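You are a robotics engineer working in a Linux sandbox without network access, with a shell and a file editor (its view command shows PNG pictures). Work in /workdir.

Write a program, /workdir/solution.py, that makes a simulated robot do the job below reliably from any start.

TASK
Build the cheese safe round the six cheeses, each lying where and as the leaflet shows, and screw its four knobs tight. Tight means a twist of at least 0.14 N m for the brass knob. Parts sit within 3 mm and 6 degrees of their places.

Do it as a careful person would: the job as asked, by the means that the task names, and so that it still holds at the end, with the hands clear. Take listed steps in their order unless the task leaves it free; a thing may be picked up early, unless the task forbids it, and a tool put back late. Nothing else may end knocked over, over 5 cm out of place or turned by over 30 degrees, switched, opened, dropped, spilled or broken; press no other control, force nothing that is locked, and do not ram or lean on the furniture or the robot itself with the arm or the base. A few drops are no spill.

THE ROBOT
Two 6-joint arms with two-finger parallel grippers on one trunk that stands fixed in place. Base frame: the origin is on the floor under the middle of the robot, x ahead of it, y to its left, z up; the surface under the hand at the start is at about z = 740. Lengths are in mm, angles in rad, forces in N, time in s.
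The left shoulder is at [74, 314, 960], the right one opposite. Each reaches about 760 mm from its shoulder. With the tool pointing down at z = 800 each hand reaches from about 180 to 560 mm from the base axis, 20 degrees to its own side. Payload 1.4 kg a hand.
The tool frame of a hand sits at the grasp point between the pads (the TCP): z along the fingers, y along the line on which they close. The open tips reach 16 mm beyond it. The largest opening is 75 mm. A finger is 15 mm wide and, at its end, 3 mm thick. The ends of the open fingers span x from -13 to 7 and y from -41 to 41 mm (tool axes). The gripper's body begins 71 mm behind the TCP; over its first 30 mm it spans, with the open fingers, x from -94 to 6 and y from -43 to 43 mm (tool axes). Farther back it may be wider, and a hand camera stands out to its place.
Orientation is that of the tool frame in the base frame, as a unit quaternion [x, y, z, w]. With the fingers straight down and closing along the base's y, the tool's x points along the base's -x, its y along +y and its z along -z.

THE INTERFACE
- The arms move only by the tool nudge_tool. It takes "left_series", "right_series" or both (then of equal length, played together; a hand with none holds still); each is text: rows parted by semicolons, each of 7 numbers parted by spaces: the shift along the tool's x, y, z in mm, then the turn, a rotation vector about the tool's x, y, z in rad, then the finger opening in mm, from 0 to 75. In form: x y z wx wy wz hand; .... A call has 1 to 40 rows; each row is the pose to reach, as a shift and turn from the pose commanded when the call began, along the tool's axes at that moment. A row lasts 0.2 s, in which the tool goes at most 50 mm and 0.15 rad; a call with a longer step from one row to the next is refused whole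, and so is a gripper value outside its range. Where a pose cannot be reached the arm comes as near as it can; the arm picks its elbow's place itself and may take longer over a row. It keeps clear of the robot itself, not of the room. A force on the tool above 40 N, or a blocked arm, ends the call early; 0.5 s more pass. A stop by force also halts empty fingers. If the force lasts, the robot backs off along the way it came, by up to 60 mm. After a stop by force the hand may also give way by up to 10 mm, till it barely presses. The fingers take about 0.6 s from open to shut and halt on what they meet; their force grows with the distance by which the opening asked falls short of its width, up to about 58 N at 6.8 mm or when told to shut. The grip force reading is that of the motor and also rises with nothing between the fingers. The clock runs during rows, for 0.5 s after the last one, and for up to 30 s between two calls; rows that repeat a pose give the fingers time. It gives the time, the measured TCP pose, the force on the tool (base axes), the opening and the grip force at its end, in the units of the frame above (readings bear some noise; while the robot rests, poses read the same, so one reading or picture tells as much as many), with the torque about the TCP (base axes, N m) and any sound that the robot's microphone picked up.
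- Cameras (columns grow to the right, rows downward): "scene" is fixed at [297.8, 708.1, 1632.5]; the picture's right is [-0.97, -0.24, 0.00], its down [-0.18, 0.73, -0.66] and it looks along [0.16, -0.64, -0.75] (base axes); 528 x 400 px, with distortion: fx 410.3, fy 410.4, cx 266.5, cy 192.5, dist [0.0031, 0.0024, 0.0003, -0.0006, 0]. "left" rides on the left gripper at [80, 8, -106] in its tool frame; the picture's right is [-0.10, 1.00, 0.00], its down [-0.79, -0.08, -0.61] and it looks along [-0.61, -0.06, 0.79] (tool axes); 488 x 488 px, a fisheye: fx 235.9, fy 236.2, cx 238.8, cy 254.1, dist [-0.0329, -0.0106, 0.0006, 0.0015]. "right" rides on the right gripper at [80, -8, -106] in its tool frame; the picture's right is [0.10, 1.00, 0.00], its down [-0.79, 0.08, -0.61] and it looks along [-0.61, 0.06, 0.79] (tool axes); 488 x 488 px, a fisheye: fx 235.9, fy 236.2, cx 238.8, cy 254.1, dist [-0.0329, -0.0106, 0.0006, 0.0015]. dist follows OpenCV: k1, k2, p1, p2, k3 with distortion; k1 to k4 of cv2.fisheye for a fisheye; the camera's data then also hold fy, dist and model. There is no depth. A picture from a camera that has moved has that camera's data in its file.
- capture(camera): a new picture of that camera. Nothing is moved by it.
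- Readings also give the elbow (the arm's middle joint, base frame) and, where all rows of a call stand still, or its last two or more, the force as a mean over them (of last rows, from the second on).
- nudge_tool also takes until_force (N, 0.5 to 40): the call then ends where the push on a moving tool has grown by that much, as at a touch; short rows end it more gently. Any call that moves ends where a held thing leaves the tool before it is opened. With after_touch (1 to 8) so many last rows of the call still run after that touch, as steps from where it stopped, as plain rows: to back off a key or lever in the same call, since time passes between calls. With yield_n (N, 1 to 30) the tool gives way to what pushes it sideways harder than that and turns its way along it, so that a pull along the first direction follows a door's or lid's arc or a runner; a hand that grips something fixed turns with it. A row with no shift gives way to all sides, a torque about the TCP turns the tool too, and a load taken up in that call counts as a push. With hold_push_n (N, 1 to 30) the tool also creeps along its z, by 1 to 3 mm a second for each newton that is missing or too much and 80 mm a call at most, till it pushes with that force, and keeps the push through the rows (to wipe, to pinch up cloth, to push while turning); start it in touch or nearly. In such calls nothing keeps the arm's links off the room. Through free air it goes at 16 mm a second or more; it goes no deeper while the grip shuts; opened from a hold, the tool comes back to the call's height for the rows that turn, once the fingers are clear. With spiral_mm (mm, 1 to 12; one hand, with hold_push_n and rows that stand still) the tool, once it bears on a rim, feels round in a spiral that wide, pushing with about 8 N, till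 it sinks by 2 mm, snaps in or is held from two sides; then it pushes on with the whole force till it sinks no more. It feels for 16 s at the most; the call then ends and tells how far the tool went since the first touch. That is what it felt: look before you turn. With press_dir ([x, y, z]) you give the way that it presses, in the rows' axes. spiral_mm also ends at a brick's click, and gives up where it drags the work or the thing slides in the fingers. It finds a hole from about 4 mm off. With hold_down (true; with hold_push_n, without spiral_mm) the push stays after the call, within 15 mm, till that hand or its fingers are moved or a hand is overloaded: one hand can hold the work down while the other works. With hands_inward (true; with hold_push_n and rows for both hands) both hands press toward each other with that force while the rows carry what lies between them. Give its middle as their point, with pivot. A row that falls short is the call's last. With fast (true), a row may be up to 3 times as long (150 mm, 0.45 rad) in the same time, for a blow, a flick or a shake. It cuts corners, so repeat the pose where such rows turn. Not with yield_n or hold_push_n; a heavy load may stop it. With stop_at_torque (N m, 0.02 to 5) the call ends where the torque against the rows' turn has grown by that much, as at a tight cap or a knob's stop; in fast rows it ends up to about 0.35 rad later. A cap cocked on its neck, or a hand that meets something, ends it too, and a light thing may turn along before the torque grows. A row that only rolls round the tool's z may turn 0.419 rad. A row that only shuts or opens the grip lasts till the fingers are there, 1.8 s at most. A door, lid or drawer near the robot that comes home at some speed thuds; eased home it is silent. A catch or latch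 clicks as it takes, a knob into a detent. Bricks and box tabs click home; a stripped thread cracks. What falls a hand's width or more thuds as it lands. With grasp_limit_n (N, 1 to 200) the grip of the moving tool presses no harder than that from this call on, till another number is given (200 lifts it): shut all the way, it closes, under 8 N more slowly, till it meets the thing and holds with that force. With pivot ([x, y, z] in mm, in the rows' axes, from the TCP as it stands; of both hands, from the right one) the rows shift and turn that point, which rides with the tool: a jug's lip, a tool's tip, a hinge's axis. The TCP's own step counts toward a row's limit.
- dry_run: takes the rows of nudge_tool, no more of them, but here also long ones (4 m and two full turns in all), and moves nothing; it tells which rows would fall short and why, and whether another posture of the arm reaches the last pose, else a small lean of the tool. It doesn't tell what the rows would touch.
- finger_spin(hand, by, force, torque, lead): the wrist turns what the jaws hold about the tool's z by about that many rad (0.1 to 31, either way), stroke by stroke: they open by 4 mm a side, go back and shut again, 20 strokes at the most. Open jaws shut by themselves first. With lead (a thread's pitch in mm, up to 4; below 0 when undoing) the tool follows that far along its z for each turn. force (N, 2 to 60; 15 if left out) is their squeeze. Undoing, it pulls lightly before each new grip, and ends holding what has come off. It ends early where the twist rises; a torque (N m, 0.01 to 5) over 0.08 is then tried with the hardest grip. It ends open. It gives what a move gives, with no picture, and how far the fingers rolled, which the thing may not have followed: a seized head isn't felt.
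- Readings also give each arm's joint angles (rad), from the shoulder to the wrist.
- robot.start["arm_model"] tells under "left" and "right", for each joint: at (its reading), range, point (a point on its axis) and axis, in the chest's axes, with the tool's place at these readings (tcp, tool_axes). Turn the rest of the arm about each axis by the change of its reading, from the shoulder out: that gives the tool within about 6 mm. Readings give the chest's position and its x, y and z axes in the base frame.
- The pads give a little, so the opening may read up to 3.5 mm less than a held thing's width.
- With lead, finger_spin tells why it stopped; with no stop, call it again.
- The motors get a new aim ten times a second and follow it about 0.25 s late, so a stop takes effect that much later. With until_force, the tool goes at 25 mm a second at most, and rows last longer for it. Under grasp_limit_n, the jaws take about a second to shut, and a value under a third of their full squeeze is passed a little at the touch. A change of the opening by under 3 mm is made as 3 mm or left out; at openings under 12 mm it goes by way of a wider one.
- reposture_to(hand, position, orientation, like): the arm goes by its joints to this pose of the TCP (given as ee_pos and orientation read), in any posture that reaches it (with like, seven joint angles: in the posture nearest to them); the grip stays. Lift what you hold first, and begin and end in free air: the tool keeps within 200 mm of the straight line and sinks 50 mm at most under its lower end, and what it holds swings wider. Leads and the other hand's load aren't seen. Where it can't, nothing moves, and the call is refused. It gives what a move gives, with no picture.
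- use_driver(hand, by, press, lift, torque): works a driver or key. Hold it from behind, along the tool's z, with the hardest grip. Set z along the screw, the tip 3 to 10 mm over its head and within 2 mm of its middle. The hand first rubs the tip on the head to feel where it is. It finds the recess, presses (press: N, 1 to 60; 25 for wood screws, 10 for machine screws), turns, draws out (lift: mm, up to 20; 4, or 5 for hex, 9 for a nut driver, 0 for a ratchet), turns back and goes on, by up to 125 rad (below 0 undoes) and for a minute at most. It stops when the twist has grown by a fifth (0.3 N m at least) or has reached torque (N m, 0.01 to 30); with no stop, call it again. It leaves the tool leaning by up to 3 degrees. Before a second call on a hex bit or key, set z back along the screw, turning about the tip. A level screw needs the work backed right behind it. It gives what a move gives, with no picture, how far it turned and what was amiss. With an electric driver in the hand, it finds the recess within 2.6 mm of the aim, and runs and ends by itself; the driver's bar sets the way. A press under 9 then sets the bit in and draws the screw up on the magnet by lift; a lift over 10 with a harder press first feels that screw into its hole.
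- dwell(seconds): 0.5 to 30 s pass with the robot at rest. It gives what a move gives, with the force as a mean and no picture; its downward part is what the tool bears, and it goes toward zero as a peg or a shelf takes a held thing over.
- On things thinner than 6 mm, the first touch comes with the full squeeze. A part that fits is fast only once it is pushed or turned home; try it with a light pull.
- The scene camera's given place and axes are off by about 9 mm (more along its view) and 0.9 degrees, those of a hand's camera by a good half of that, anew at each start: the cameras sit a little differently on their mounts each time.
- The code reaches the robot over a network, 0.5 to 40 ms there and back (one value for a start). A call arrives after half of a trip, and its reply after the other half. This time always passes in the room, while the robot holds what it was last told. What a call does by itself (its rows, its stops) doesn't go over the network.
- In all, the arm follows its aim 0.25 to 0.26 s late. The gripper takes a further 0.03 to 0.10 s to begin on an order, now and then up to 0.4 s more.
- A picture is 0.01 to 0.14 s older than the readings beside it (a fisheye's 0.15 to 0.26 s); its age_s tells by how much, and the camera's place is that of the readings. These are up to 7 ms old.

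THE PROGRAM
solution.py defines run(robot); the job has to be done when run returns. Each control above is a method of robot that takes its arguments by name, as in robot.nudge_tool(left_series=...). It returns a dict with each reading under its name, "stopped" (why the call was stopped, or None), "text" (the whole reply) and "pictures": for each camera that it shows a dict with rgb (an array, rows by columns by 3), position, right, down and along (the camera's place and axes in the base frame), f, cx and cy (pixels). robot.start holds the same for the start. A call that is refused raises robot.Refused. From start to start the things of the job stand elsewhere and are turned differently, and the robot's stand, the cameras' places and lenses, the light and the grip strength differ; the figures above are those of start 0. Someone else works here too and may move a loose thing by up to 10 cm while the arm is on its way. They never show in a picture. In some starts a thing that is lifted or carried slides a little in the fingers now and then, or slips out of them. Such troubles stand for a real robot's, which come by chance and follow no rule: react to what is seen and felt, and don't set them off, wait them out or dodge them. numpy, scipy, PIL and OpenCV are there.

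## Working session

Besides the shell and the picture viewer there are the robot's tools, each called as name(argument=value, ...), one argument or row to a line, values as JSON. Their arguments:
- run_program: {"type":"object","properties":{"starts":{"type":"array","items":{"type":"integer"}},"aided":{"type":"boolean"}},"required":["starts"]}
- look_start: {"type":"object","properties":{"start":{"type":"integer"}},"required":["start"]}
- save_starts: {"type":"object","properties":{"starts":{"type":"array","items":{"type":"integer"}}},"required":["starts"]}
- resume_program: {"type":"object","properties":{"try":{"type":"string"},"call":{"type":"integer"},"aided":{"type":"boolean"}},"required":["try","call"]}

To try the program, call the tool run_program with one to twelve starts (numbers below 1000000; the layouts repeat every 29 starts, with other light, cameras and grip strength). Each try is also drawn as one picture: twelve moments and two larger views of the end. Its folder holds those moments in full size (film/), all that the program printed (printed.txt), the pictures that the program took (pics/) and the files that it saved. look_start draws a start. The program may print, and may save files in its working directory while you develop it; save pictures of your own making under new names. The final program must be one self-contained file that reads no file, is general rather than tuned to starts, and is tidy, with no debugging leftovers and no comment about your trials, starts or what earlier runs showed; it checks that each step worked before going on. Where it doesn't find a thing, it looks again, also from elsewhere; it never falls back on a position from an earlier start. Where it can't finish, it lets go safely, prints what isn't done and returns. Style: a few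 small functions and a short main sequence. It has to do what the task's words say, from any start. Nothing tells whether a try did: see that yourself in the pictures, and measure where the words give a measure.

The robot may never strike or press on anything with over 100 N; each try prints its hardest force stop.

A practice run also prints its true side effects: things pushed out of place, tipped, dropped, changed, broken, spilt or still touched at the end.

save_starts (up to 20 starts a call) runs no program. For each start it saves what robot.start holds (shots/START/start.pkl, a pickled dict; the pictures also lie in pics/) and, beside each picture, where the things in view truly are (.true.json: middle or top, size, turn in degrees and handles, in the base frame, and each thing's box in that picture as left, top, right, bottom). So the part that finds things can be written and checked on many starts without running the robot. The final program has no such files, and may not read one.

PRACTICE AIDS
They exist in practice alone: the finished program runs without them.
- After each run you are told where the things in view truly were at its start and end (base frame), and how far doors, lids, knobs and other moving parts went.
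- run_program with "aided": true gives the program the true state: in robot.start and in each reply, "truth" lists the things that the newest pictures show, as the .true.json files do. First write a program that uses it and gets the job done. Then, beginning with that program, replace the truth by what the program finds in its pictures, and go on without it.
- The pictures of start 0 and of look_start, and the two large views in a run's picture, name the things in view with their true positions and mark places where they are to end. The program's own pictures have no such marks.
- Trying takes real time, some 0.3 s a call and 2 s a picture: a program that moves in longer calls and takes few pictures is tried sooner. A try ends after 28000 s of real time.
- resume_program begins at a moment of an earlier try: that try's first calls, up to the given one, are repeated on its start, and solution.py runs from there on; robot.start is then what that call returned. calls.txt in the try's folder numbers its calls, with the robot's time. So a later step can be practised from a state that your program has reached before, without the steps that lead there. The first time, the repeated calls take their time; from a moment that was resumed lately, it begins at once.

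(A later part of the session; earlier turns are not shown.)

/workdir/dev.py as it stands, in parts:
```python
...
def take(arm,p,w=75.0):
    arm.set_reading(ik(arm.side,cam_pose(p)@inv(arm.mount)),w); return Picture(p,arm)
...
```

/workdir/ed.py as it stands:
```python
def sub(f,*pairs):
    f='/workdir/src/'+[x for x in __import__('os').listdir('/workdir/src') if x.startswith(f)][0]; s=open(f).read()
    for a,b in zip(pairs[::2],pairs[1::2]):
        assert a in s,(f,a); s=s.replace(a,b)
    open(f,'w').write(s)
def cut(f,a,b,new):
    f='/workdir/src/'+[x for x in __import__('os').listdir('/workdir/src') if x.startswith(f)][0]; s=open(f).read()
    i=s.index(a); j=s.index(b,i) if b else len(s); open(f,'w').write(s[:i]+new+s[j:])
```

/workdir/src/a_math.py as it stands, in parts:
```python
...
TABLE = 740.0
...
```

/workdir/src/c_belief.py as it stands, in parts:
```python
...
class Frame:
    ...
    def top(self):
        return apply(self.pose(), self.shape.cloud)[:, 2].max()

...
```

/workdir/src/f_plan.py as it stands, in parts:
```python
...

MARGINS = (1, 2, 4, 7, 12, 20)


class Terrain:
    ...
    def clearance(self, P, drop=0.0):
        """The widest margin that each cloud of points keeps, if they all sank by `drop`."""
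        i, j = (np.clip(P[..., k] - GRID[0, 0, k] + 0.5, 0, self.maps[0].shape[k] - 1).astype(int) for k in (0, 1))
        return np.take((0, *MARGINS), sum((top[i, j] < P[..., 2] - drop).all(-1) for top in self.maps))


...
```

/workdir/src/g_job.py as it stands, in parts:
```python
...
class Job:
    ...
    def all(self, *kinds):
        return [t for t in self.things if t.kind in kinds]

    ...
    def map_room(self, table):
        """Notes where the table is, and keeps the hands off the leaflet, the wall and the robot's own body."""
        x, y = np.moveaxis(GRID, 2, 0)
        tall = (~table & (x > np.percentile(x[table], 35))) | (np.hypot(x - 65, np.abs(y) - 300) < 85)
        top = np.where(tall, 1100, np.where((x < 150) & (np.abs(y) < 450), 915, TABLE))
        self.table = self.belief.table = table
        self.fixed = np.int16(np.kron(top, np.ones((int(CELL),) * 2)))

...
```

```bash
cd /workdir && cat src/h_main.py
```

```text
# ---------------------------------------------------------------- bringing the base and the panels within reach

def least_sum(cost):
    """For costs by thing and place, the least total and the thing that it gives to each place."""
    orders = np.array(list(itertools.permutations(range(len(cost)))))
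    totals = cost[orders, np.arange(len(cost))].sum(1)
    return totals.min(0), orders[totals.argmin(0)]


def building_cost(job, kind, sites):
    """For each site of the base, what it would cost to bring the things of a kind to their places."""
    grasps, cost = GRASPS[kind], 60.0
    for arm in job.arms:
        take = np.array([grasps.taking(arm, thing.pose()) for thing in job.all(kind)])
        leave = np.array([grasps.leaving(arm, sites[:, None] @ alike(kind, place)[:, None, None]).min(0)
                          for place in PLACES[kind]])
        cost = np.minimum(cost, (np.minimum(take, DETOUR + 2 * grasps.cost)[:, None, None] + leave).min(-1))
    return least_sum(cost)[0]


def site_cost(job, sites, short=8.0):
    """How hard the safe would be to build at each site, also if the base stopped a little short of it."""
    farther = shifted(sites, short * EX)
    cost = sum(np.maximum(building_cost(job, kind, sites), building_cost(job, kind, farther)) for kind in PANELS)
    for place in PLACES["knob"]:
        cost += np.min([600 / np.maximum(stroke_angles(arm, sites @ place).max(-1), 10) for arm in job.arms], 0)
    return cost + building_cost(job, "post", sites)


def room_for(job, *movers):
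    """How far each cell of the grid lies from the things on the table that stay where they are."""
    return distances(~covered([t for t in job.on_table() if t not in movers]))


def in_the_way(room, thing, goals):
    """Whether a thing would come too near to another as it slides to each goal."""
    ways = np.array([[between(thing.pose(), goal, t) for t in np.linspace(0.15, 1, 7)] for goal in goals])
    return least_distance(room, thing, ways).min(1) < np.clip(least_distance(room, thing, thing.pose()) - 3, 2, 9)


def choose_site(job, gain):
    """Where on the table the safe is easiest to build; the base's present pose, unless another is clearly better."""
    base, start, room = job.base, job.base.pose(), room_for(job, job.base, *job.all(*SMALL))
    sites = np.array([flat(x, y, TABLE, turn * DEG) for x in range(330, 560, 14) for y in range(-220, 130, 18)
                      for turn in np.arange(-90, 91, 15) + 15 * round(yaw_of(start) / DEG / 15)])
    spare = np.minimum(distances(job.table) - 5, room - 15)
    sites = np.array([start, *sites[in_parts(lambda part: least_distance(spare, base, part), sites) > 0]])
    cost = in_parts(lambda part: site_cost(job, part) + 100 * in_the_way(room, base, part), sites)
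    cost += [gain + np.dot(gap(start, site), (0.01, 3)) for site in sites]
    cost[:1] = site_cost(job, sites[:1], 0)
    cost += 60 / np.maximum(least_distance(room, base, sites), 1)
    note("site", brief(start), cost[0], "->", brief(sites[cost.argmin()]), cost.min(), len(sites))
    return sites[cost.argmin()]


def pinch_wall(job, arm, thing, wall):
    """Sinks one finger into a socket or slot, and pinches the wall beside it."""
    hover(job, arm, thing, wall)
    arm.line(shifted(thing.pose() @ wall.pick, 15 * EZ))
    observe(arm, *thing.with_riders())
    arm.settle(shifted(thing.pose() @ wall.pick, 12 * EZ), 0.5, 4)
    arm.nudge(-14.5 * EZ, step=3)
    note("  in socket", *arm.miss(thing.pose() @ wall.pick), arm.lag())
    if arm.miss(thing.pose() @ wall.pick)[0][2] < -4:
        arm.blocked.append(arm.pose())
        raise Trouble("a finger missed its hole in the " + thing.kind)
    for force in (6, 18, 60 if thing is job.base else 25):
        arm.grip(force)
    note("  grip", arm.width, arm.lag())
    if not -4 < arm.width - wall.width < 7:
        arm.blocked.append(arm.pose())
        raise Trouble("the fingers missed the wall of the " + thing.kind)


def haul(holds, start, goal, drag):
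    """Moves the hands on a thing in stages; they make up for how far the pull bends them, and bear down a little."""
    ways = {arm: unit(((goal - start) @ hold)[:3, 3] * (1, 1, 0)) for arm, hold in holds.items()}
    pulls = dict.fromkeys(holds, drag)
    for part in (*np.linspace(0, 1, int(max(gap(start, goal) / np.r_[35, 0.12])) + 2)[1:], 1, 1):
        tools = {arm: between(start, goal, part) @ hold for arm, hold in holds.items()}
        aims = {arm: arm.aim_for(T, pulls[arm] * ways[arm] - 5 * EZ) for arm, T in tools.items()}
        play({arm: [between(arm.aim, aim, t) for t in eased(6)] for arm, aim in aims.items()})
        pulls = {arm: np.clip(pulls[arm] + 0.25 * arm.miss(T)[0] @ ways[arm], 0, 3 * drag) for arm, T in tools.items()}
        note("  hauled", part, *[(round(pulls[arm], 1), *arm.miss(between(start, goal, part) @ hold), arm.reply[arm.hand + "_wrist_force"], arm.width) for arm, hold in holds.items()])
    play({arm: [between(arm.aim, arm.aim_for(pose(arm.pose()[:3, 3], (goal @ hold)[:3, :3])), t) for t in eased(4)]
          for arm, hold in holds.items()})


def slide(job, thing, walls, goal):
    """Slides a thing over the table, as far toward a goal as the hands keep their pinch on its walls."""
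    for arm, wall in walls.items():
        pinch_wall(job, arm, thing, wall)
    holds, sigma = {arm: inv(thing.pose()) @ arm.pose() for arm in walls}, lying(4, 2)
    try:
        haul(holds, thing.pose(), goal, 6.0 if thing is job.base else 1.5)
    except Trouble as trouble:
        print("The %s stopped short: %s" % (thing.kind, trouble))
        sigma = lying(10, 5)
    poses = [arm.pose() @ inv(holds[arm]) for arm in [arm for arm in holds if arm.width > 8] or holds]
    T = between(poses[0], poses[-1], 0.5)
    thing.put(None, flat(*T[:2, 3], TABLE, yaw_of(T)), sigma)
    for arm, wall in walls.items():
        arm.open(max(wall.width, arm.width) + 6)
    for arm in walls:
        arm.line(retreat(arm, shifted(arm.pose(), 10 * EZ), 40))
    if min([observe(arm, *thing.with_riders()) for arm in walls]) < 0.4:
        thing.lose()
    note("  slid to", brief(thing.pose()), brief(goal), brief(T))


def plan_pull(job, site):
    """A wall for each hand, and the pose up to which they can pull the base toward its site."""
    grasps, terrain = GRASPS["base"], job.terrain(job.base, *job.all(*SMALL))
    way = np.array([between(job.base.pose(), site, t) for t in np.linspace(0, 1, 6)])
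    tools = way[:, None] @ grasps.pick
    left, right = (np.maximum.accumulate(awkwardness(arm, tools, 22, 12, terrain) + grasps.cost) for arm in job.arms)
    for k in range(len(way) - 1, 0, -1):
        cost = left[k][:, None] + right[k]
        for pair in zip(*np.unravel_index(np.argsort(cost, None)[:np.isfinite(cost).sum()], cost.shape)):
            balls = [np.array([arm_balls(arm, arm.joints_for(tools[n, g])) for n in (0, k)]) for arm, g in zip(job.arms, pair)]
            if np.linalg.norm(balls[0][:, None] - balls[1][:, :, None], axis=3).min() > 125:
                note("PULL", k, pair, cost[pair])
                return dict(zip(job.arms, map(grasps.only, pair))), way[k]
    return plan_tow(job, site, terrain)


def plan_tow(job, site, terrain):
    """A short pull by one hand, which can only draw the base toward the socket that it holds."""
    grasps, start = GRASPS["base"], job.base.pose()
    goals = np.array([start @ pose(45 * unit(apply(tool, 12 * EZ) * (1, 1, 0))) for tool in grasps.pick])
    cost = np.array([sum(awkwardness(arm, T @ grasps.pick, 22, 12, terrain) for T in (start, goals)) for arm in job.arms])
    cost += grasps.cost + np.linalg.norm((goals - site)[:, :2, 3], axis=1) / 5
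    cost[:, in_the_way(room_for(job, job.base, *job.all(*SMALL)), job.base, goals)] = np.inf
    k, g = np.unravel_index(cost.argmin(), cost.shape)
    if np.isinf(cost[k, g]):
        raise Trouble("the base is out of reach")
    note("PULL tow", k, g, cost[k, g])
    return {job.arms[k]: grasps.only(g)}, goals[g]


def lanes(job, thing, walls, goals):
    """What a sliding thing and the hands on it sweep, with a margin; and the part of that which they draw near to."""
    way = np.array([between(A, B, t) for A, B in zip([thing.pose(), *goals], goals) for t in np.linspace(0, 1, 10)])
    swept = np.any([covered([thing], T) for T in way], 0)
    hands = placed(hand_cloud(22), way[:10, None] @ [wall.pick for wall in walls.values()]).reshape(-1, 3)
    swept[cells(hands[hands[:, 2] < TABLE + 52])] = True
    near = distances(~swept)
    return near < 24, near < np.minimum(15, distances(~covered([thing])) - 3)


def can_take(job, thing, *without):
    terrain, grasps = job.terrain(thing, *without), grasps_for(thing)
    return any(np.isfinite(grasps.taking(arm, thing.pose(), terrain)).any() for arm in job.arms)


def make_room(job, thing):
    """Sets neighbours of a thing aside, if they leave the hands no way to it."""
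    def far(other):
        return other.shape.distance(apply(inv(other.pose()), thing.pose()[None, :3, 3]))[0]
    near = sorted((t for t in job.all(*PLACES) if t is not thing and t.parent is not job.base), key=far)[:5]
    for blockers in itertools.chain(*(itertools.combinations(near, n) for n in range(5))):
        if can_take(job, thing, *blockers):
            for other in sorted(blockers, key=lambda t: t.pose()[0, 3]):
                if other.parent is job.rack:
                    turn_rack(job, other)
                set_aside(job, other, goals_of(job, other.kind), np.linalg.norm(GRID - thing.pose()[:2, 3], axis=2) < 200)
            return


def clear_away(job, thing, lane, way):
    if thing.parent is None and (covered([thing]) & way).any():
        make_room(job, thing)
        set_aside(job, thing, goals_of(job, thing.kind), lane)


def clear_and_slide(job, thing, small, walls, *goals):
    """Clears the small things from the way through all the goals, and slides a thing to the first."""
    for other in sorted(small, key=lambda t: t.pose()[0, 3]):
        persist(job, clear_away, other, *lanes(job, thing, walls, goals))
    checkpoint(job, "cleared")
    for arm in job.arms:
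        job.park(arm)
    slide(job, thing, walls, goals[0])


def pull_base(job, gain):
    """Pulls the base toward where the arms reach all round it; tells whether it was there already."""
    job.site = choose_site(job, gain)
    if gap(job.site, job.base.pose())[0] == 0:
        return True
    clear_and_slide(job, job.base, job.all(*SMALL), *plan_pull(job, job.site), job.site)
    return False


def rack_places(job, wanted, room):
    """Poses for the rack, its present one first, and how ill each suits its panels and the table's tidiness."""
    rack, start = job.rack, job.rack.pose()
    shifts = np.vstack([(0, 0), *(disc(far, n=12) for far in (16, 34, 56, 80))])
    poses = np.array([start] + [shifted(job.rack_home @ flat(0, 0, 0, turn * DEG), (x, y, 0))
                                for x, y in shifts for turn in range(-60, 61, 10)])
    astray = np.array([max(gap(job.rack_home, T) / np.r_[42, 25 * DEG]) for T in poses])
    cost = 4.0 * (astray > 1) if wanted else 50 * (astray > 1) + 3 * astray
    cost[1:] += [3 + np.dot(gap(start, T), (0.02, 2)) for T in poses[1:]] + 100 * in_the_way(room, rack, poses[1:])
    for panel in job.all(*PANELS):
        if panel.parent is rack:
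            take = GRASPS[panel.kind].taking(job.left, poses @ panel.local())
            cost += np.minimum(take.min(1), 50 if panel is wanted else 5)
    return poses, cost


def turn_rack(job, wanted=None):
    """Slides the rack if a panel is hard to take, or, with none wanted, back near its first place; tells if it did."""
    if wanted and GRASPS[wanted.kind].taking(job.left, wanted.pose()).min() < 4:
        return False
    rack, small = job.rack, [t for t in job.all(*SMALL) if t.parent is None and can_take(job, t)]
    poses, cost = rack_places(job, wanted, room_for(job, rack, *small))
    panels, around = job.terrain(rack, *small), job.terrain(*rack.with_riders(), *small)
    walls, best = GRASPS[rack.kind], Move(cost[0], None, None, None)
    entries = [walls.taking(arm, poses[0], panels) for arm in job.arms]
    for k, (arm, entry) in itertools.product(np.argsort(cost), zip(job.arms, entries)):
        usable = np.flatnonzero(cost[k] + 0.3 * entry < best.cost)
        if len(usable):
            way = np.array([[between(poses[0], poses[k], t)] for t in (0.25, 0.5, 0.75, 1)])
            total = cost[k] + 0.3 * (entry[usable] + walls.only(usable).leaving(arm, way, around, 15).max(0))
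            if total.min() < best.cost:
                best = Move(total.min(), arm, walls.only(usable[total.argmin()]), poses[k])
    note("RACK", cost[0], best.cost, *([brief(inv(job.rack_home) @ best.goal)[[0, 1, 5]].round(), best.arm.hand[0], round(best.grasp.pick[0, 3]), round(np.arcsin(best.grasp.pick[2, 1]) / DEG)] if best.arm else []))
    if best.arm:
        clear_and_slide(job, rack, small, {best.arm: best.grasp}, best.goal)
    return bool(best.arm)


# ---------------------------------------------------------------- building

DEPTH = {"post": TENON, "short": POST_HEIGHT, "long": POST_HEIGHT, "roof": STUD, "knob": STUD - ROOF_THICK - THREAD}
PLAY = {"post": spread(0.8, 0.8, 0.3, 0.6, 0.6, 2), "short": spread(1, 0.6, 0.3, 0.5, 0.2, 0.5),
        "long": spread(1, 0.6, 0.3, 0.5, 0.2, 0.4), "roof": lying(1, 0.5), "knob": spread(1, 1, 1, 1, 1, 0)}
LAYER = dict(zip(PLACES, (0, 0, 0, 1, 2, 2, 2, 3, 3, 3, 3, 3)))
PROBES = [(0, 0), (0, 0)] + [r * np.array([np.cos(a), np.sin(a)]) for r, n in ((1.3, 6), (2.6, 10))
                             for a in np.arange(n) * 2 * np.pi / n]


def guides_of(job, kind, local):
    """The posts along which a part slides to its place."""
    reach = {"post": 0, "knob": 20, "roof": 150}.get(kind, 110)
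    return [p for p in job.all("post") if p.parent is job.base and np.linalg.norm((p.local() - local)[:2, 3]) < reach]


def mouth(job, local, guides):
    """A place on the base, shifted and turned as the tops of the guiding posts lean."""
    if not guides:
        return job.base.pose() @ local
    tops = np.array([apply(post.local(), POST_HEIGHT * EZ)[:2] for post in guides])
    there, here = tops @ (1, 1j), (np.sign(tops) * CORNERS[2]) @ (1, 1j)
    turn = np.angle(np.sum((there - there.mean()) * np.conj(here - here.mean())))
    shift = there.mean() - here.mean() * np.exp(1j * turn)
    return job.base.pose() @ flat(shift.real, shift.imag, 0, turn) @ local


def waiting_place(arm, goal):
    """A place over a goal from which the camera sees it, and where the held part can't meet the shelf or a stud."""
    kind, behind = arm.held.kind, unit(holding(arm, goal)[:3, 0] * (1, 1, 0))
    asides = {"post": [(-15, -15, 0), (-20, -3, 0), (-3, -20, 0)] @ goal[:3, :3].T, "knob": [0 * EZ],
              "roof": [80 * behind, 40 * behind, 0 * EZ]}.get(kind, [18 * goal[:3, 1], -18 * goal[:3, 1]])
    places = np.array([shifted(goal, aside + (DEPTH[kind] + 16) * EZ) for aside in asides])
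    return places[np.minimum(arm.reach(places @ inv(arm.held.local())), 0.06 if kind == "roof" else 0.3).argmax()]


def feel_stud(job, knob, top):
    """Learns from a knob's resting on its stud how far from the camera it is held, which pictures tell poorly."""
    knob.loosen(spread(0.3, 0, 1.5, 0, 0, 0))
    foot = knob.pose()[:3, 3]
    job.belief.learn(np.r_[EZ, np.cross(foot, EZ)] @ (knob.jacobian() - job.base.jacobian()), top - foot[2], 0.25)


def enter(job, arm, local):
    """Feels the held part into the mouth of its socket, grooves or holes, with a look at each try."""
    thing, depth, guides = arm.held, DEPTH[arm.held.kind], guides_of(job, arm.held.kind, local)
    job.go(arm, holding(arm, waiting_place(arm, mouth(job, local, guides))))
    for post in guides:
        post.loosen(0.5 * PLAY["post"])
    check_hold(job, arm, job.base, local)
    note("  over", brief(inv(mouth(job, local, guides)) @ thing.pose()))
    if thing is job.roof or thing.kind in PANELS:
        arm.line(holding(arm, mouth(job, local, guides), depth + 14))
    arm.nudge(*arm.miss(holding(arm, mouth(job, local, guides), depth + 4)), step=8)
    check_hold(job, arm, job.base, local)
    for x, y in PROBES:
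        arm.settle(holding(arm, shifted(mouth(job, local, guides), (x, y, 0)), depth + 2.5), 0.5)
        note("  try", x, y, brief(inv(mouth(job, local, guides)) @ thing.pose()))
        arm.nudge(-8.5 * EZ, step=2)
        lag = arm.lag()
        check_hold(job, arm, job.base, local)
        note("   ->", brief(inv(mouth(job, local, guides)) @ thing.pose()), lag)
        if (thing.pose() - job.base.pose() @ local)[2, 3] < depth - 3.8:
            return
        if thing.kind == "knob" and lag[2] < -4.5:
            feel_stud(job, thing, (job.base.pose() @ local)[2, 3] + depth)
        arm.nudge(8.5 * EZ)
    raise Trouble("the %s won't go in" % thing.kind)


def plug(job, arm, local):
    """Puts the held part into its place and lowers it till it bears."""
    enter(job, arm, local)
    thing, goal = arm.held, job.base.pose() @ local
    for n in range(13):
        height = (thing.pose() - goal)[2, 3]
        if height > 10 and arm.lag()[2] > -5:
            arm.line(holding(arm, goal, max(height - (12 if n == 0 else 35), 4)), 7)
            if n == 0 and thing.kind in PANELS:
                if check_hold(job, arm, job.base, local) < 0.45 or gap(thing.pose(), goal)[1] > 3 * DEG:
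                    raise Trouble("a corner of the panel has missed its groove")
        elif height > -1.5 and arm.lag()[2] > (-2.5 if height < 2 else -7):
            arm.nudge(-2.5 * EZ)
    check_hold(job, arm, job.base, local)
    note("  home", brief(inv(goal) @ thing.pose()), arm.lag())
    if (thing.pose() - goal)[2, 3] > 3:
        raise Trouble("the %s sticks on its way down" % thing.kind)
    release(arm, job.base, local, PLAY[thing.kind])


def misfit(thing, place):
    """How far a thing on the base lies from a place, in mm; a turn of 5 degrees counts as 3 mm."""
    shift, turn = min((gap(thing.local(), T) for T in alike(thing.kind, place)), key=lambda miss: miss[1])
    return max(shift, 0.6 * turn / DEG * (TURNS.get(thing.kind) != 12))


def on_support(job, kind, place):
    """A place on the base; one on the shelf is shifted and turned as far as the shelf is."""
    errors = alike("shelf", job.shelf.local() @ inv(PLACES["shelf"][0]))
    return min(errors, key=lambda T: abs(yaw_of(T))) @ place if LAYER[kind] == 2 else place


def left_to_do(job, kind):
    """The things of a kind that are not in a place, and the places that are not filled."""
    def sits(thing, place):
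        return thing.parent is job.base and thing not in job.askew and misfit(thing, place) < 12
    return ([t for t in job.all(kind) if not any(sits(t, T) for T in PLACES[kind])],
            [T for T in PLACES[kind] if not any(sits(t, T) for t in job.all(kind))])


def next_move(job, kind):
    """Pairs the things of a kind with their places, and tells which to move first, where to and how."""
    things, places = left_to_do(job, kind)
    moves = [[plan_move(job, thing, alike(kind, job.base.pose() @ T)) for T in places] for thing in things]
    order = least_sum(np.minimum([[move.cost for move in row] for row in moves], DETOUR + 3))[1]

    def urgency(option):
        thing, place, move = option
        near, far = (np.linalg.norm(T[:2, 3] - (60, 300)) for T in (thing.pose(), job.base.pose() @ place))
        return (near if kind in PANELS else 1000 * (move.cost > DETOUR + 3) - far) - 2000 * (thing.parent is None)
    return min(((things[i], places[j], moves[i][j]) for j, i in enumerate(order)), key=urgency)


def install(job, kind):
    """Brings one more thing of a kind to its place; by way of the table, if no grasp suits both ends."""
    thing, place, move = next_move(job, kind)
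    if thing.parent is job.rack and turn_rack(job, thing):
        recover(job)
        move = move._replace(arm=None)
    if move.arm is None:
        make_room(job, thing)
        move = plan_move(job, thing, alike(kind, job.base.pose() @ place))
    for detours in range(2):
        if move.cost > (DETOUR + 3 if thing.parent is not job.base and not detours else 40):
            set_aside(job, thing, alike(kind, job.base.pose() @ place))
            move = plan_move(job, thing, alike(kind, job.base.pose() @ place))
    arm = pick(job, move, thing)
    local = min(alike(kind, place), key=lambda T: gap(job.base.pose() @ T, move.goal)[1])
    local = between(local, on_support(job, kind, local), 0.5)
    job.unchecked.add(thing)
    for attempt in range(2):
        try:
            return plug(job, arm, local) if kind in DEPTH else lay(job, arm, job.base, local)
        except Trouble as trouble:
            note("trouble", trouble)
            draw_back(job, arm)
            if attempt or job.missing():
                raise
            report(job, trouble)


def inspect(job, things):
    """Measures from two sides where these loose things lie on the base, and notes those that lie askew."""
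    for thing in things:
        thing.loosen(lying(0.8, 1.5))
    rest, matches = [t for t in job.base.with_riders() if t not in things], []
    for picture in view(job, apply(job.base.pose(), things[-1].local()[2, 3] * EZ), 2, 150):
        match_up(picture, *rest, *picture.arm.parts)
        matches.append([match_up(picture, thing, enough=0.45) for thing in things])
        snap(picture, job.base.with_riders())
    job.checks.update(things)
    for thing, match in zip(things, np.max(matches, 0)):
        place = PLACES[thing.kind][0]
        miss = max(misfit(thing, place), misfit(thing, on_support(job, thing.kind, place)))
        note("  inspected", thing.kind, brief(thing.local())[[0, 1, 5]], miss, match)
        if match < 0.3:
            thing.lose()
        elif miss > min(2.2 + 0.2 * job.checks[thing], 2.8):
            job.askew.add(thing)
        else:
            job.unchecked.discard(thing)


def advance(job):
    """Takes the next step of the leaflet, once the earlier ones are checked; tells whether all parts are in place."""
    kind = next((kind for kind in PLACES if left_to_do(job, kind)[0]), None)
    loose = [t for t in job.all("shelf", *CHEESES) if t.parent is job.base and job.roof.parent is not job.base]
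    open_to_view = [t for t in loose if LAYER[t.kind] or job.shelf not in loose]
    unchecked = [t for t in open_to_view if t in job.unchecked and LAYER[t.kind] < LAYER[kind]]
    on_top = [t for t in loose if LAYER[t.kind] > LAYER[kind]]
    if unchecked:
        inspect(job, unchecked)
    elif on_top:
        set_aside(job, on_top[-1], goals_of(job, on_top[-1].kind))
    elif kind:
        checkpoint(job, kind + "#")
        install(job, kind)
    return kind is None


# ---------------------------------------------------------------- the knobs

STROKES = np.array([[pinch((0, 0, 13 - THREAD), yaw, tilt) for yaw in range(360, -360, -10)]
                    for tilt in range(-20, 41, 10)])
TIGHT = 0.19  # N m, with a margin over the 0.14 asked for


def can_turn(arm, tools):
    return np.minimum(arm.reach(tools), arm.reach(above(tools, 30)) + 0.05) > 0.1


def stroke_angles(arm, places):
    """For each tilt of the hand, the longest stroke round a knob in degrees, less a little for the tilt."""
    free, run, longest = can_turn(arm, places[..., None, None, :, :] @ STROKES), 0, 0
    for k in range(free.shape[-1]):
        run = (run + 10) * free[..., k]
        longest = np.maximum(longest, run)
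    return np.minimum(longest - 10, 220) - np.abs(np.arange(-20, 41, 10))


def plan_stroke(job, place):
    """The arm and the run of tool poses that turn a knob farthest in one stroke."""
    arm = max(job.arms, key=lambda arm: stroke_angles(arm, place).max())
    tools = place @ STROKES[stroke_angles(arm, place).argmax()]
    stops = np.flatnonzero(np.r_[True, ~can_turn(arm, tools), True])
    k = np.diff(stops).argmax()
    if stops[k + 1] - stops[k] < 6:
        raise Trouble("a knob is out of reach")
    return arm, tools[stops[k]:stops[k + 1] - 1]


def wrench(arm, path):
    """Turns the knob on slowly with a full grip, and tells the twist that it bears."""
    arm.grip(55)
    play({arm: [fk(arm.side, q) for q in np.linspace(path[0], path[1], 4)]})
    twists = []
    for k in (1, 2, 3):
        arm.follow(path[k:k + 2], 0.5)
        twists.append(arm.reply[arm.hand + "_moment"][2])
    return twists


def screw(job, knob):
    """Screws a knob down stroke by stroke till it is tight; the pads slip before the thread could strip."""
    seat = min(PLACES["knob"], key=lambda T: gap(T, knob.local())[0])
    arm, tools = plan_stroke(job, flat(*knob.pose()[:2, 3], (job.base.pose() @ seat)[2, 3]))
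    note("SCREW", arm.hand, len(tools) * 10 - 10, np.arccos(-tools[0][2, 2]) / DEG)
    job.make_way(arm)
    arm.opening, before = 33.0, knob.pose()
    for T in (tools[-1], tools[0]):
        job.go(arm, retreat(arm, T, 30))
        observe(arm, knob, *[t for t in job.base.with_riders() if t is not knob])
    path = np.array([arm.joints_for(T) for T in shifted(tools, (knob.pose() - before)[:3, 3] * (1, 1, 0))])
    arm.glide(fk(arm.side, path[0]))
    for stroke in range(int(3600 / (10 * len(path) - 10)) + 2):
        arm.grip(FORCE["knob"])
        if abs(arm.width - 21) > 3:
            raise Trouble("the fingers missed a knob")
        snug = arm.follow(path, 2, stop_at_torque=0.15)
        k = np.linalg.norm(path - arm.q, axis=1).argmin()
        note("  stroke", stroke, k, snug, arm.width, arm.reply[arm.hand + "_moment"][2], arm.lag())
        arm.open(33)
        arm.follow(np.vstack([ik(arm.side, arm.aim), path[k::-1]]), 2)
        if snug:
            twists = wrench(arm, path)
            note("  twists", twists, "after turns", (stroke * (len(path) - 1) + k) / 36)
            arm.open(33)
            arm.follow(path[4::-1], 2)
            if np.median(twists) > TIGHT:
                knob.put(job.base, flat(*knob.local()[:2, 3], seat[2, 3] - THREAD), spread(1, 1, 3, 1, 1, 0))
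                arm.line(retreat(arm, arm.pose(), 35))
                observe(arm, knob, job.roof)
                note("  knob at", brief(inv(seat) @ knob.local()))
                return job.tight.add(knob)
    raise Trouble("a knob doesn't come tight")


# ---------------------------------------------------------------- the job

def bring_base(job):
    job.rack_home = persist(job, lambda job: job.rack.pose())
    for gain in (4, 8, 8, 8, 12, 12, 20, 20):
        if persist(job, pull_base, gain):
            return


def build(job):
    for _ in range(60):
        if persist(job, advance):
            return
    raise Hopeless("some part won't sit in its place")


def finish(job):
    """Screws the knobs tight, and puts the panels' rack back if it had to be moved far."""
    checkpoint(job, "built")
    for knob in job.all("knob"):
        persist(job, screw, knob)
    if persist(job, turn_rack):
        persist(job, turn_rack)


def stand_clear(job):
    """Sets down what the hands hold and parks them."""
    for arm in job.arms * 3:
        try:
            draw_back(job, arm)
            if arm.held:
                put_down(job, arm)
            job.park(arm)
        except (Trouble, arm.robot.Refused) as trouble:
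            report(job, trouble)


def run(robot):
    job = Job(robot)
    try:
        survey(job)
        bring_base(job)
        build(job)
        finish(job)
    except (Hopeless, Trouble) as trouble:
        parts = [t.kind for kind in PLACES for t in left_to_do(job, kind)[0]]
        print("Not done: %s. Parts not in place: %s. Knobs not tight: %d." % (trouble, parts, 4 - len(job.tight)))
    if job.table is not None:
        stand_clear(job)
```

```bash
cd /workdir && cat src/e_motion.py && grep -n "def expected" -A42 src/c_belief.py && cat rp.py dev.py
```

```text
# ---------------------------------------------------------------- moving the arms

class Trouble(Exception):
    """A step did not go as planned."""


class Hopeless(Exception):
    """The job can't be finished."""


def eased(n):
    t = np.arange(1, n + 1) / n
    return t - np.sin(2 * np.pi * t) / (4 * np.pi)


def play(moves, rest=1, **options):
    """Sends a row for each commanded pose of one or both arms; tells whether the torque asked for ended them."""
    moves = {arm: np.array([*aims] + [aims[-1]] * rest) for arm, aims in moves.items()}
    first = next(iter(moves))
    for k in range(0, len(moves[first]), 40):
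        for arm, aims in moves.items():
            rows = np.round([(*D[:3, 3], *rotvec(D[:3, :3]), arm.opening) for D in inv(arm.aim) @ aims[k:k + 40]], 5)
            options[arm.hand + "_series"] = "; ".join(" ".join("%.5f" % v for v in row) for row in rows)
        reply = first.robot.nudge_tool(**options)
        for arm in first.belief.arms:
            arm.read(reply)
        stopped = reply["stopped"] or ("out of reach" in reply["text"] and "a pose was out of reach")
        for arm, aims in moves.items():
            arm.aim = aims[k:k + 40][-1]
            if stopped:
                arm.aim_anew()
        if stopped and "torque" in stopped:
            return True
        if stopped:
            first.blocked += [] if "left the tool" in stopped else [moves[first][-1]]
            raise Trouble(stopped)
    return False


class Arm(Linkage):
    """One arm. Poses given to it are true poses in the room; `aim` is the command, in the terms of its readings."""

    def __init__(self, robot, belief, hand):
        self.robot, self.hand, self.side, self.opening = robot, hand, SIDE[hand], 75.0
        self.aim, self.reply, self.blocked = self.as_read(robot.start), robot.start, []
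        self.held, self.held_width = None, 0.0
        mount = inv(self.aim) @ self.camera_of(robot.start["pictures"][hand])
        super().__init__(belief, self.side, ik(self.side, self.aim), mount)

    @staticmethod
    def camera_of(data):
        return pose(data["position"], np.column_stack([data["right"], data["down"], data["along"]]))

    def as_read(self, reply):
        return pose(reply[self.hand + "_ee_pos"], fk(self.side, np.delete(reply[self.hand + "_joint angles"], 2))[:3, :3])

    def read(self, reply):
        self.reply = reply
        self.set_reading(ik(self.side, self.as_read(reply)), reply[self.hand + "_width"])

    def aim_anew(self):
        """Makes the present pose the command, which a stop has left a little unsure."""
        self.aim = fk(self.side, self.q)
        try:
            self.read(self.robot.reposture_to(
                hand=self.hand, position=self.aim[:3, 3].tolist(), like=self.reply[self.hand + "_joint angles"],
                orientation=Rotation.from_matrix(self.aim[:3, :3]).as_quat().tolist()))
            note("  aim anew", self.hand, brief(inv(self.aim) @ fk(self.side, self.q)), self.reply["text"].split("\n")[-1])
        except self.robot.Refused as refusal:
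            print("The %s arm keeps its command: %s" % (self.hand, refusal))

    def reach(self, T):
        """How far one or many poses lie inside the arm's limits and clear of the robot's chest."""
        wrist = np.maximum(T[..., :3, :] @ (-44, 0, -166.3, 1) - (130, np.inf, 900), 0)
        x, T = self.belief.mean, inv(self.foot.pose()) @ T
        true = ik(self.side, T)
        q = true - x[self.offset] - capped(true - ik(self.side, shifted(T, -x[self.trim])))
        return np.min([leeway(true) + 0.02, leeway(q), 2 * (1.2 - q[..., 0]), np.linalg.norm(wrist, axis=-1) / 100 - 1.05], 0)

    def joints_for(self, T):
        q = true = ik(self.side, inv(self.foot.pose()) @ T)
        for _ in range(6):
            q = true - self.error(np.maximum(q, (-9, -9, FORE_BEND + 0.05, -9, -9, -9)))[0]
        return q

    def aim_for(self, T, push=(0, 0, 0)):
        """The command that holds the tool at a pose while it pushes with some force."""
        q = self.joints_for(T)
        return fk(self.side, q + push @ motions(*self.links_at(q))[:3] / 1000 / STIFFNESS)

    def commanded(self):
        """The true pose that the command stands for."""
        return self.links_at(ik(self.side, self.aim))[2]

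    def lag(self):
        """How far the tool trails its command."""
        return (self.commanded() - self.pose())[:3, 3]

    def check_lag(self):
        if np.linalg.norm(self.lag()) > 12:
            self.blocked.append(self.commanded())
            raise Trouble("something is in the way of the %s hand" % self.hand)

    def has_dropped(self):
        return self.held is not None and self.width < 0.6 * self.held_width

    def follow(self, path, speed=1.0, **options):
        """Goes smoothly along a path of closely spaced joint angles."""
        poses = [fk(self.side, q) for q in path]
        steps = np.column_stack([[*map(gap, poses, poses[1:])], np.abs(np.diff(path, axis=0))]) / ((45,) + (0.14,) * 7)
        rows = np.cumsum([0, *steps.max(1)])
        times = eased(int(1.5 * rows[-1] / speed) + 2) * rows[-1]
        path = np.transpose([np.interp(times, rows, v) for v in path.T])
        return play({self: [fk(self.side, q) for q in path]}, fast=speed > 1, **options)

    def glide(self, aim, step=12.0, **options):
        """Changes the command along a straight line, by about `step` mm a row."""
        d, a = gap(self.aim, aim)
        return play({self: [between(self.aim, aim, t) for t in eased(int(max(d / step, a / 0.08)) + 2)]}, **options)

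    def line(self, T, step=12.0, **options):
        return self.glide(self.aim_for(T), step, **options)

    def nudge(self, shift, turn=(0, 0, 0), step=12.0, **options):
        """Changes the command by a shift and a turn in the room's axes."""
        T = self.commanded()
        return self.line(pose(T[:3, 3] + shift, rot(turn) @ T[:3, :3]), step, **options)

    def miss(self, T):
        """The shift and the turn that would bring the tool to a pose."""
        here = self.pose()
        return T[:3, 3] - here[:3, 3], rotvec(T[:3, :3] @ here[:3, :3].T)

    def settle(self, T, tolerance=0.8, tries=3):
        for _ in range(tries):
            shift, turn = self.miss(T)
            if np.hypot(np.linalg.norm(shift), 70 * np.linalg.norm(turn)) < tolerance:
                break
            self.check_lag()
            self.nudge(0.7 * shift, 0.7 * turn)

    def open(self, width):
        self.opening = float(np.clip(width, 0, 75))
        play({self: [self.aim]}, rest=0)

    def grip(self, force):
        self.opening = 0.0
        play({self: [self.aim]}, rest=1, grasp_limit_n=force)

    def look(self):
        data = self.robot.capture(camera=self.hand)["pictures"][self.hand]
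        self.set_reading(ik(self.side, self.camera_of(data) @ inv(self.mount)), self.width)
        return Picture(data, self)
238:def expected(paint, upward):
239-    tones = TONES[paint]
240-    tones[:, 0] -= np.where(paint == PAINT["black"], 0, 0.7 * (1 - np.clip(upward, 0, 1)))
241-    return tones
242-
243-
244-def distinct(sides):
245-    """Whether the tones on the two sides of each edge differ enough to be sure that it shows."""
246-    return np.linalg.norm((sides[:, 0, :3] - sides[:, 1, :3]) / (0.3, 0.3, 0.15), axis=1) > 1
247-
248-
249-def visible_edges(picture, bodies, faint=False):
250-    """For each body, the edge points in view and the tones expected on their left and right."""
251-    C, rows = picture.arm.camera.pose(), []
252-    for body in bodies:
253-        T, s = body.pose(), body.shape
254-        to_eye = apply(inv(T), C[:3, 3]) - s.points
255-        far = np.linalg.norm(to_eye, axis=1)
256-        left, right = np.sum(s.left * to_eye, 1) / far, np.sum(s.right * to_eye, 1) / far
257-        use = (np.maximum(left, right) > 0) & (s.crease | (np.minimum(left, right) < 0)) & (far < 750)
258-        use &= picture.shows(picture.project(apply(inv(C) @ T, s.points))) & (s.paint != PAINT["vague"])
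259-        i = np.flatnonzero(use)
260-        rows.append((i, np.full(len(i), id(body)), s.solid[i], s.paint[i], -unit(to_eye[i]) @ T[:3, :3].T, far[i],
261-                     np.column_stack([left[i], right[i]]), np.column_stack([s.left[i], s.right[i]]).reshape(-1, 2, 3) @ T[2, :3]))
262-    index, owner, solid, paint, rays, far, facing, upward = map(np.concatenate, zip(*rows))
263-    depth, behind, behind_up = cast_rays(picture, rays, owner, solid)
264-    sides = np.stack([expected(np.where(facing[:, k] > 0, paint, behind),
265-                               np.where(facing[:, k] > 0, upward[:, k], behind_up)) for k in (0, 1)], 1)
266-    sliver = (facing.min(1) > 0) & (facing.min(1) < 0.12)
267-    seen = (depth > far - 2.0) & (distinct(sides) | faint) & ~sliver
268-    seen &= (behind != PAINT["vague"]) | (depth > far + 10) | (facing.min(1) > 0)
269-    return {b: (index[m], sides[m]) for b in bodies for m in [seen & (owner == id(b))] if m.sum() >= 6}
270-
271-
272-def edges_in_view(picture, bodies):
273-    return sum(len(index) for index, _ in visible_edges(picture, bodies).values())
274-
275-
276-def edge_geometry(picture, body, index):
277-    """Where edge points fall in the picture, the edges' normals there, and how they shift with a twist of the body."""
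278-    C, T = picture.arm.camera.pose(), body.pose()
279-    X = apply(T, body.shape.points[index])
280-    seen = apply(inv(C), X)
"""Replay helpers: pictures and readings of a run"""
from dev import *
import study2
class Replay:
    def __init__(s,run,start,name):
        s.job=ck(run,name,start); s.L={r['n']:r for r in log(run,start)}; s.P={r['n']:(last,f) for r,last,f in study2.pictures(run,start)}
    def at(s,n):
        while 'left_width' not in s.L[n]: n-=1
        for a in s.job.arms: a.read(s.L[n])
    def pic(s,n):
        last,f=s.P[n]; arm=s.job.left if 'left' in os.path.basename(f) else s.job.right
        s.at(n); return take(arm,study2.load(f),last[arm.hand+'_width'])
    def truth(s,n,name): return [t for t in study2.things(s.L[n]) if name in t['name']]
import glob, pickle, json, os, sys, time
from tools import montage
for f in sorted(glob.glob('/workdir/src/[a-h]_*.py')): exec(compile(open(f).read(),f,'exec'))
np.set_printoptions(precision=2,suppress=True,linewidth=170)
def start(s): return pickle.load(open('/workdir/shots/%d/start.pkl'%s,'rb'))
def log(run,s='*'): return pickle.load(open(glob.glob('/workdir/runs/%03d_start%s/log.pkl'%(run,s))[0],'rb'))
def cam_pose(p): return pose(p["position"], np.column_stack([p["right"], p["down"], p["along"]]))
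def truth(s):
    T=[]
    for f in glob.glob('/workdir/shots/%d/pics/*.true.json'%(s%29)):
        for t in json.load(open(f))['things']:
            if not any(u['name']==t['name'] and np.linalg.norm(np.subtract(u['centre'],t['centre']))<3 for u in T): T.append(t)
    return T
def reading(r,h):
    T=fk(SIDE[h],np.delete(r[h+'_joint angles'],2)); T[:3,3]=r[h+'_ee_pos']; return T
def world(r):
    b=Belief(); arms={}
    for h in SIDE:
        T=reading(r,h); arms[h]=Linkage(b,SIDE[h],ik(SIDE[h],T),inv(T)@cam_pose(r['pictures'][h]))
    return b,arms
def take(arm,p,w=75.0):
    arm.set_reading(ik(arm.side,cam_pose(p)@inv(arm.mount)),w); return Picture(p,arm)
def overlay(pic,bodies,scale=3,box=None,found=True):
    im=(255*(pic.raw[...,::-1]/255.)**.75).astype(np.uint8)
    if box is None: box=(0,0,488,488)
    x0,y0,x1,y1=box
    im=cv2.resize(im[y0:y1,x0:x1],None,fx=scale,fy=scale,interpolation=cv2.INTER_CUBIC)
    for b,(i,s) in visible_edges(pic,bodies).items():
        uv,n,J=edge_geometry(pic,b,i); o,w=search_edges(pic,uv,n,s,np.full(len(i),.7))
        for p,ww in zip(uv,w):
            cv2.circle(im,tuple((((p-(x0,y0)+.5)*scale-.5)*16).astype(int)),16 if scale<5 else 24,(0,255,0) if ww>.5 else (0,0,255),-1,cv2.LINE_AA,4)
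    return im[::-1,::-1].copy()
def crop(pic,body,bodies=None,size=480):
    uv=pic.project(apply(inv(pic.arm.camera.pose())@body.pose(),body.shape.points)); c=(uv.min(0)+uv.max(0))/2; r=int(min(243,(uv.max(0)-uv.min(0)).max()/2+6))
    c=np.clip(c,r,488-r).astype(int)
    im=overlay(pic,bodies or [body],size/(2*r),(c[0]-r,c[1]-r,c[0]+r,c[1]+r)); return cv2.resize(im,(size,size))
KIND={'short gauze panel':'short','marble base':'base','wooden roof':'roof','round white cheese':'white','log cheese':'log','slatted shelf':'shelf','heart cheese':'heart','long gauze panel':'long','grooved post':'post','pyramid cheese':'pyramid','round yellow cheese':'yellow','square cheese':'square'}
def true_pose(t):
    k=KIND[t['name']]; return flat(*t['centre'][:2],t['foot_top_z'][0]+(TENON if k=='post' else 0),t['yaw']*DEG)
def from_truth(b,T):
    for t in T:
        k=KIND[t['name']]; b.things.append(Frame(b,k).put(None,true_pose(t),lying(.6,.5) if k not in('post','short','long') else spread(.6,.6,1.5,.5,.5,.5)))
    for k,ns in (('post rack',('post',)),('panel rack',('short','long'))):
        P=[t.pose() for t in b.things if t.kind in ns]
        if len(P)==4: b.things.append(Frame(b,k).put(None,flat(*np.mean(P,0)[:2,3],TABLE,yaw_of(P[0])),lying(1,.6)))
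def shots(L):
    last=L[0]
    for r in L:
        if 'left_width' in r: last=r
        for h,p in r.get('pictures',{}).items():
            if h in SIDE: yield h,p,last
def retake(arms,h,p,last):
    for o in SIDE:
        if o!=h: arms[o].set_reading(ik(SIDE[o],reading(last,o)),last[o+'_width'])
    return take(arms[h],p,last[h+'_width'])
def pixel_rays(pic,uv):
    d=(uv-pic.centre)/pic.focal; r=np.linalg.norm(d,axis=-1)+1e-9; t=r.copy()
    for _ in range(6): t=r/np.polyval([*pic.dist[::-1],1],t*t)
    return np.concatenate([d*(np.sin(t)/r)[...,None],np.cos(t)[...,None]],-1)
def paint_samples(pic):
    uv=np.stack(np.meshgrid(np.arange(0,488,2.),np.arange(0,340,2.)),-1); C=pic.arm.camera.pose()
    R=pixel_rays(pic,uv).reshape(-1,3)@C[:3,:3].T; d,p,u=cast_rays(pic,R); X=C[:3,3]+R*d[:,None]
    code=(p*3+np.where(u>.9,0,np.where(abs(u)<.35,1,2))).reshape(uv.shape[:2]).astype(np.uint8); k=np.ones((3,3),np.uint8)
    ok=((cv2.erode(code,k)==cv2.dilate(code,k))&pic.shows(uv)).ravel()&(d<600)&((p!=0)|((X[:,0]>330)&(X[:,0]<700)&(X[:,1]>-550)&(X[:,1]<450)))
    return code.ravel()[ok],tone(pic.rgb[:340:2,::2]).reshape(-1,3)[ok]
def log(run,s='*'):
    L=pickle.load(open(glob.glob('/workdir/runs/%03d_start%s/log.pkl'%(run,s))[0],'rb'))
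    for r in L:
        for p in r.get('pictures',{}).values():
            if p['rgb'].ndim<3: p['rgb']=cv2.imdecode(p['rgb'],1)
    return L
exec(compile(open('/workdir/src/x_log.py').read(),'x_log','exec'))
del print; sys.tracebacklimit=-4 if 0 else 8
def note(*a):
    if "offers" not in str(a[0]) or os.environ.get("V"): print(*[round(float(x), 2) if isinstance(x, (float, np.floating)) else x for x in a])
def rdir(run,s='*'): return glob.glob('/workdir/runs/%03d_start%s'%(run,s))[0]
def ck(run,name,s='*'): return restore(rdir(run,s)+'/ck_%s.pkl'%name)
def snaps(run,ns,s='*',cols=3,size=520,kinds=None,dots=True,half=None):
    ims=[]
    for n in ns:
        j,rows=pickle.load(open(rdir(run,s)+'/snaps/%04d.pkl'%n,'rb')); im=(255*(cv2.imdecode(j,1)/255.)**.7).astype(np.uint8)
        sel=[r[1] for r in rows if (r[0] in kinds if kinds else not r[0].startswith('finger'))] or [np.array([[0,0],[487,487.]])]
        uv=np.vstack(sel); c=(uv.min(0)+uv.max(0))/2; r=half or int(min(243,(uv.max(0)-uv.min(0)).max()/2+25)); c=np.clip(c,r,488-r).astype(int); k=size/(2*r)
        im=cv2.resize(im[c[1]-r:c[1]+r,c[0]-r:c[0]+r],(size,size),interpolation=cv2.INTER_CUBIC)
        for kind,uv,w in rows*dots:
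            for p,ww in zip(uv,w): cv2.circle(im,tuple((((p-c+r+.5)*k-.5)*16).astype(int)),18,(0,255,0) if ww>.5 else (0,0,255),-1,cv2.LINE_AA,4)
        ims.append(im[::-1,::-1].copy())
    montage(ims,cols,labels=ns)
def plan_view(job,k=.6):
    im=np.where(job.table[...,None],(90,60,40),(20,20,20)).astype(np.uint8); im=cv2.resize(im,None,fx=3*k,fy=3*k,interpolation=0)
    for t in sorted([t for t in job.things if t.known],key=lambda t:t.pose()[2,3]+t.shape.high[2]):
        P=cv2.convexHull(((apply(t.pose(),t.shape.cloud)[:,1::-1]-GRID[0,0,::-1])*k).astype(np.int32)); cv2.polylines(im,[P],True,(255,255,255),1)
    im=im[::-1,::-1].copy()
    for t in job.things:
        if t.known and t.kind in SMALL:
            p=(t.pose()[1::-1,3]-GRID[0,0,::-1])*k; cv2.putText(im,t.kind[:2],(int(im.shape[1]-p[0]-7),int(im.shape[0]-p[1]+3)),0,.35,(0,255,255),1)
    return im
```

```bash
cd /workdir && export OMP_NUM_THREADS=1 && python - <<'E'
import sys; sys.path.insert(0,'/workdir')
from ed import *
sub('f','''MARGINS = (1, 2, 4, 7, 12, 20)
''','''MARGINS = (1, 2, 4, 7, 12, 20)
TRUNK = np.array([(0, 0, 829), (163, 432, 38)])  # the middle and half size of the robot's beam, which overhangs the table
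''','''        return np.take((0, *MARGINS), sum((top[i, j] < P[..., 2] - drop).all(-1) for top in self.maps))
''','''        to_trunk = np.max([np.abs(P[..., k] - TRUNK[0, k]) - TRUNK[1, k] for k in range(3)], 0).min(-1).clip(0)
        return np.take((0, *MARGINS), sum((top[i, j] < P[..., 2] - drop).all(-1) for top in self.maps)).clip(0, to_trunk)
''')
sub('g','''        top = np.where(tall, 1100, np.where((x < 150) & (np.abs(y) < 450), 915, TABLE))
''','','np.kron(top, np.ones','np.kron(np.where(tall, 1100, TABLE), np.ones',"the wall and the robot's own body","the wall and the robot's shoulders")
E
sed -n 150,237p src/c_belief.py; grep -n "TONES" -B1 -A14 src/b_shapes.py | sed -n 1,40p
```

```text
    def pose(self):
        return self.links()[2]

    def jacobian(self):
        (points, axes, _), (_, load, trims) = self.links(), self.error(self.q)
        J, S = self.foot.jacobian(), motions(points, axes, np.eye(4))
        J[:, self.offset], J[:, self.slack], J[:, self.sag], J[:, self.trim] = S, S, S * load, S @ trims.T
        return J

    def rides_on(self, frame):
        return self is frame


def link_balls(points, axes):
    """Centres and radii of balls that cover an arm from its shoulder to its wrist."""
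    upper, fore = np.linspace(points[1], points[2], 6), np.linspace(points[2], points[3], 7)
    return np.vstack([upper, fore, points[4], points[4] + 45 * unit(np.cross(points[4] - points[3], axes[3]))]), 45.0


def tone(rgb):
    """Log brightness, log red over blue, and greenness."""
    r, g, b = np.moveaxis(np.log(rgb + 10), -1, 0)
    return np.stack([np.log(rgb.mean(-1) + 10), r - b, g - (r + b) / 2], -1)


class Picture:
    """A fisheye picture, with the readings of both arms at its time."""

    def __init__(self, data, arm):
        self.arm, self.readings = arm, [(a.q, a.width) for a in arm.belief.arms]
        self.focal, self.centre = np.array([data["f"], data["fy"]]), np.array([data["cx"] + 1.3, data["cy"] + 0.3])
        self.dist, self.raw = data["dist"], data["rgb"]
        self.rgb = cv2.GaussianBlur(self.raw.astype(np.float32), (0, 0), 0.6)
        tones = tone(self.rgb[20:230:3, 60:430:3]).reshape(-1, 3)
        arm.tints.append(np.percentile(tones[tones[:, 0] >= np.median(tones[:, 0]), 1], 20))
        self.cast = np.array([0, np.median(arm.tints) + 0.29, 0])

    def recall(self):
        """Sets the arms' models as they stood for this picture."""
        for arm, reading in zip(self.arm.belief.arms, self.readings):
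            arm.set_reading(*reading)
        return self

    def project(self, X):
        r = np.hypot(X[..., 0], X[..., 1]) + 1e-9
        angle = np.arctan2(r, X[..., 2])
        bent = angle * np.polyval([*self.dist[::-1], 1], np.minimum(angle, 1.5) ** 2)
        return X[..., :2] * (bent / r)[..., None] * self.focal + self.centre

    def shows(self, uv):
        return np.linalg.norm(uv - 243.5, axis=-1) < 233

    def tones(self, rgb):
        return tone(rgb) - self.cast * np.clip((252 - rgb.max(-1, keepdims=True)) / 20, 0, 1)

    def colours(self, uv):
        return cv2.remap(self.rgb, uv.astype(np.float32), None, cv2.INTER_CUBIC).clip(0, 255)


def cast_rays(picture, rays, owner=None, solid=None):
    """Distance, paint and upward share of the normal of what each ray meets first, its own solid aside."""
    belief, eye = picture.arm.belief, picture.arm.camera.pose()[:3, 3]
    depth = np.where(rays[:, 2] < -0.05, (TABLE - eye[2]) / np.minimum(rays[:, 2], -0.05), 1e4)
    on_table = belief.table[cells(eye + depth[:, None] * rays)]
    paint, upward = np.where(on_table, PAINT["table"], PAINT["vague"]), np.ones(len(rays))
    for body in belief.bodies():
        T = body.pose()
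        origin, local = apply(inv(T), eye), rays @ T[:3, :3]
        for k, s in enumerate(body.shape.solids):
            to_centre = s.centre - origin
            near = np.maximum(local @ to_centre, 0) ** 2 > to_centre @ to_centre - s.radius ** 2
            near = np.flatnonzero(near if owner is None else near & ((owner != id(body)) | (solid != k)))
            if len(near):
                t, normal = s.hit(origin, local[near])
                first = t < depth[near]
                near = near[first]
                depth[near], paint[near], upward[near] = t[first], s.paint, normal[first] @ T[2, :3]
    for arm in belief.arms:
        if arm is not picture.arm:
            centres, radius = link_balls(*arm.links()[:2])
            t = rays @ (centres - eye).T
            t = np.where((t > 0) & (np.sum((centres - eye) ** 2, 1) - t ** 2 < radius ** 2), t, np.inf).min(1)
            paint[t < depth] = PAINT["vague"]
            depth = np.minimum(depth, t)
    return depth, paint, upward


12-PAINT = {name: i for i, name in enumerate(PAINTS)}
13:TONES = np.array(list(PAINTS.values()))
14-
15-
16-def rect(a, b, x=0.0, y=0.0):
17-    return np.array([(-a, -b), (a, -b), (a, b), (-a, b)]) + (x, y)
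18-
19-
20-def disc(r, x=0.0, y=0.0, n=20):
21-    a = np.arange(n) * 2 * np.pi / n
22-    return np.column_stack([np.cos(a), np.sin(a)]) * r * (1 + 3.3 / n ** 2) + (x, y)
23-
24-
25-def rounded(a, r):
26-    arcs = [k * np.pi / 2 + np.linspace(np.pi, 1.5 * np.pi, 4) for k in range(4)]
27-    return np.vstack([c + r * np.column_stack([np.cos(t), np.sin(t)]) for c, t in zip(rect(a - r, a - r), arcs)])
```

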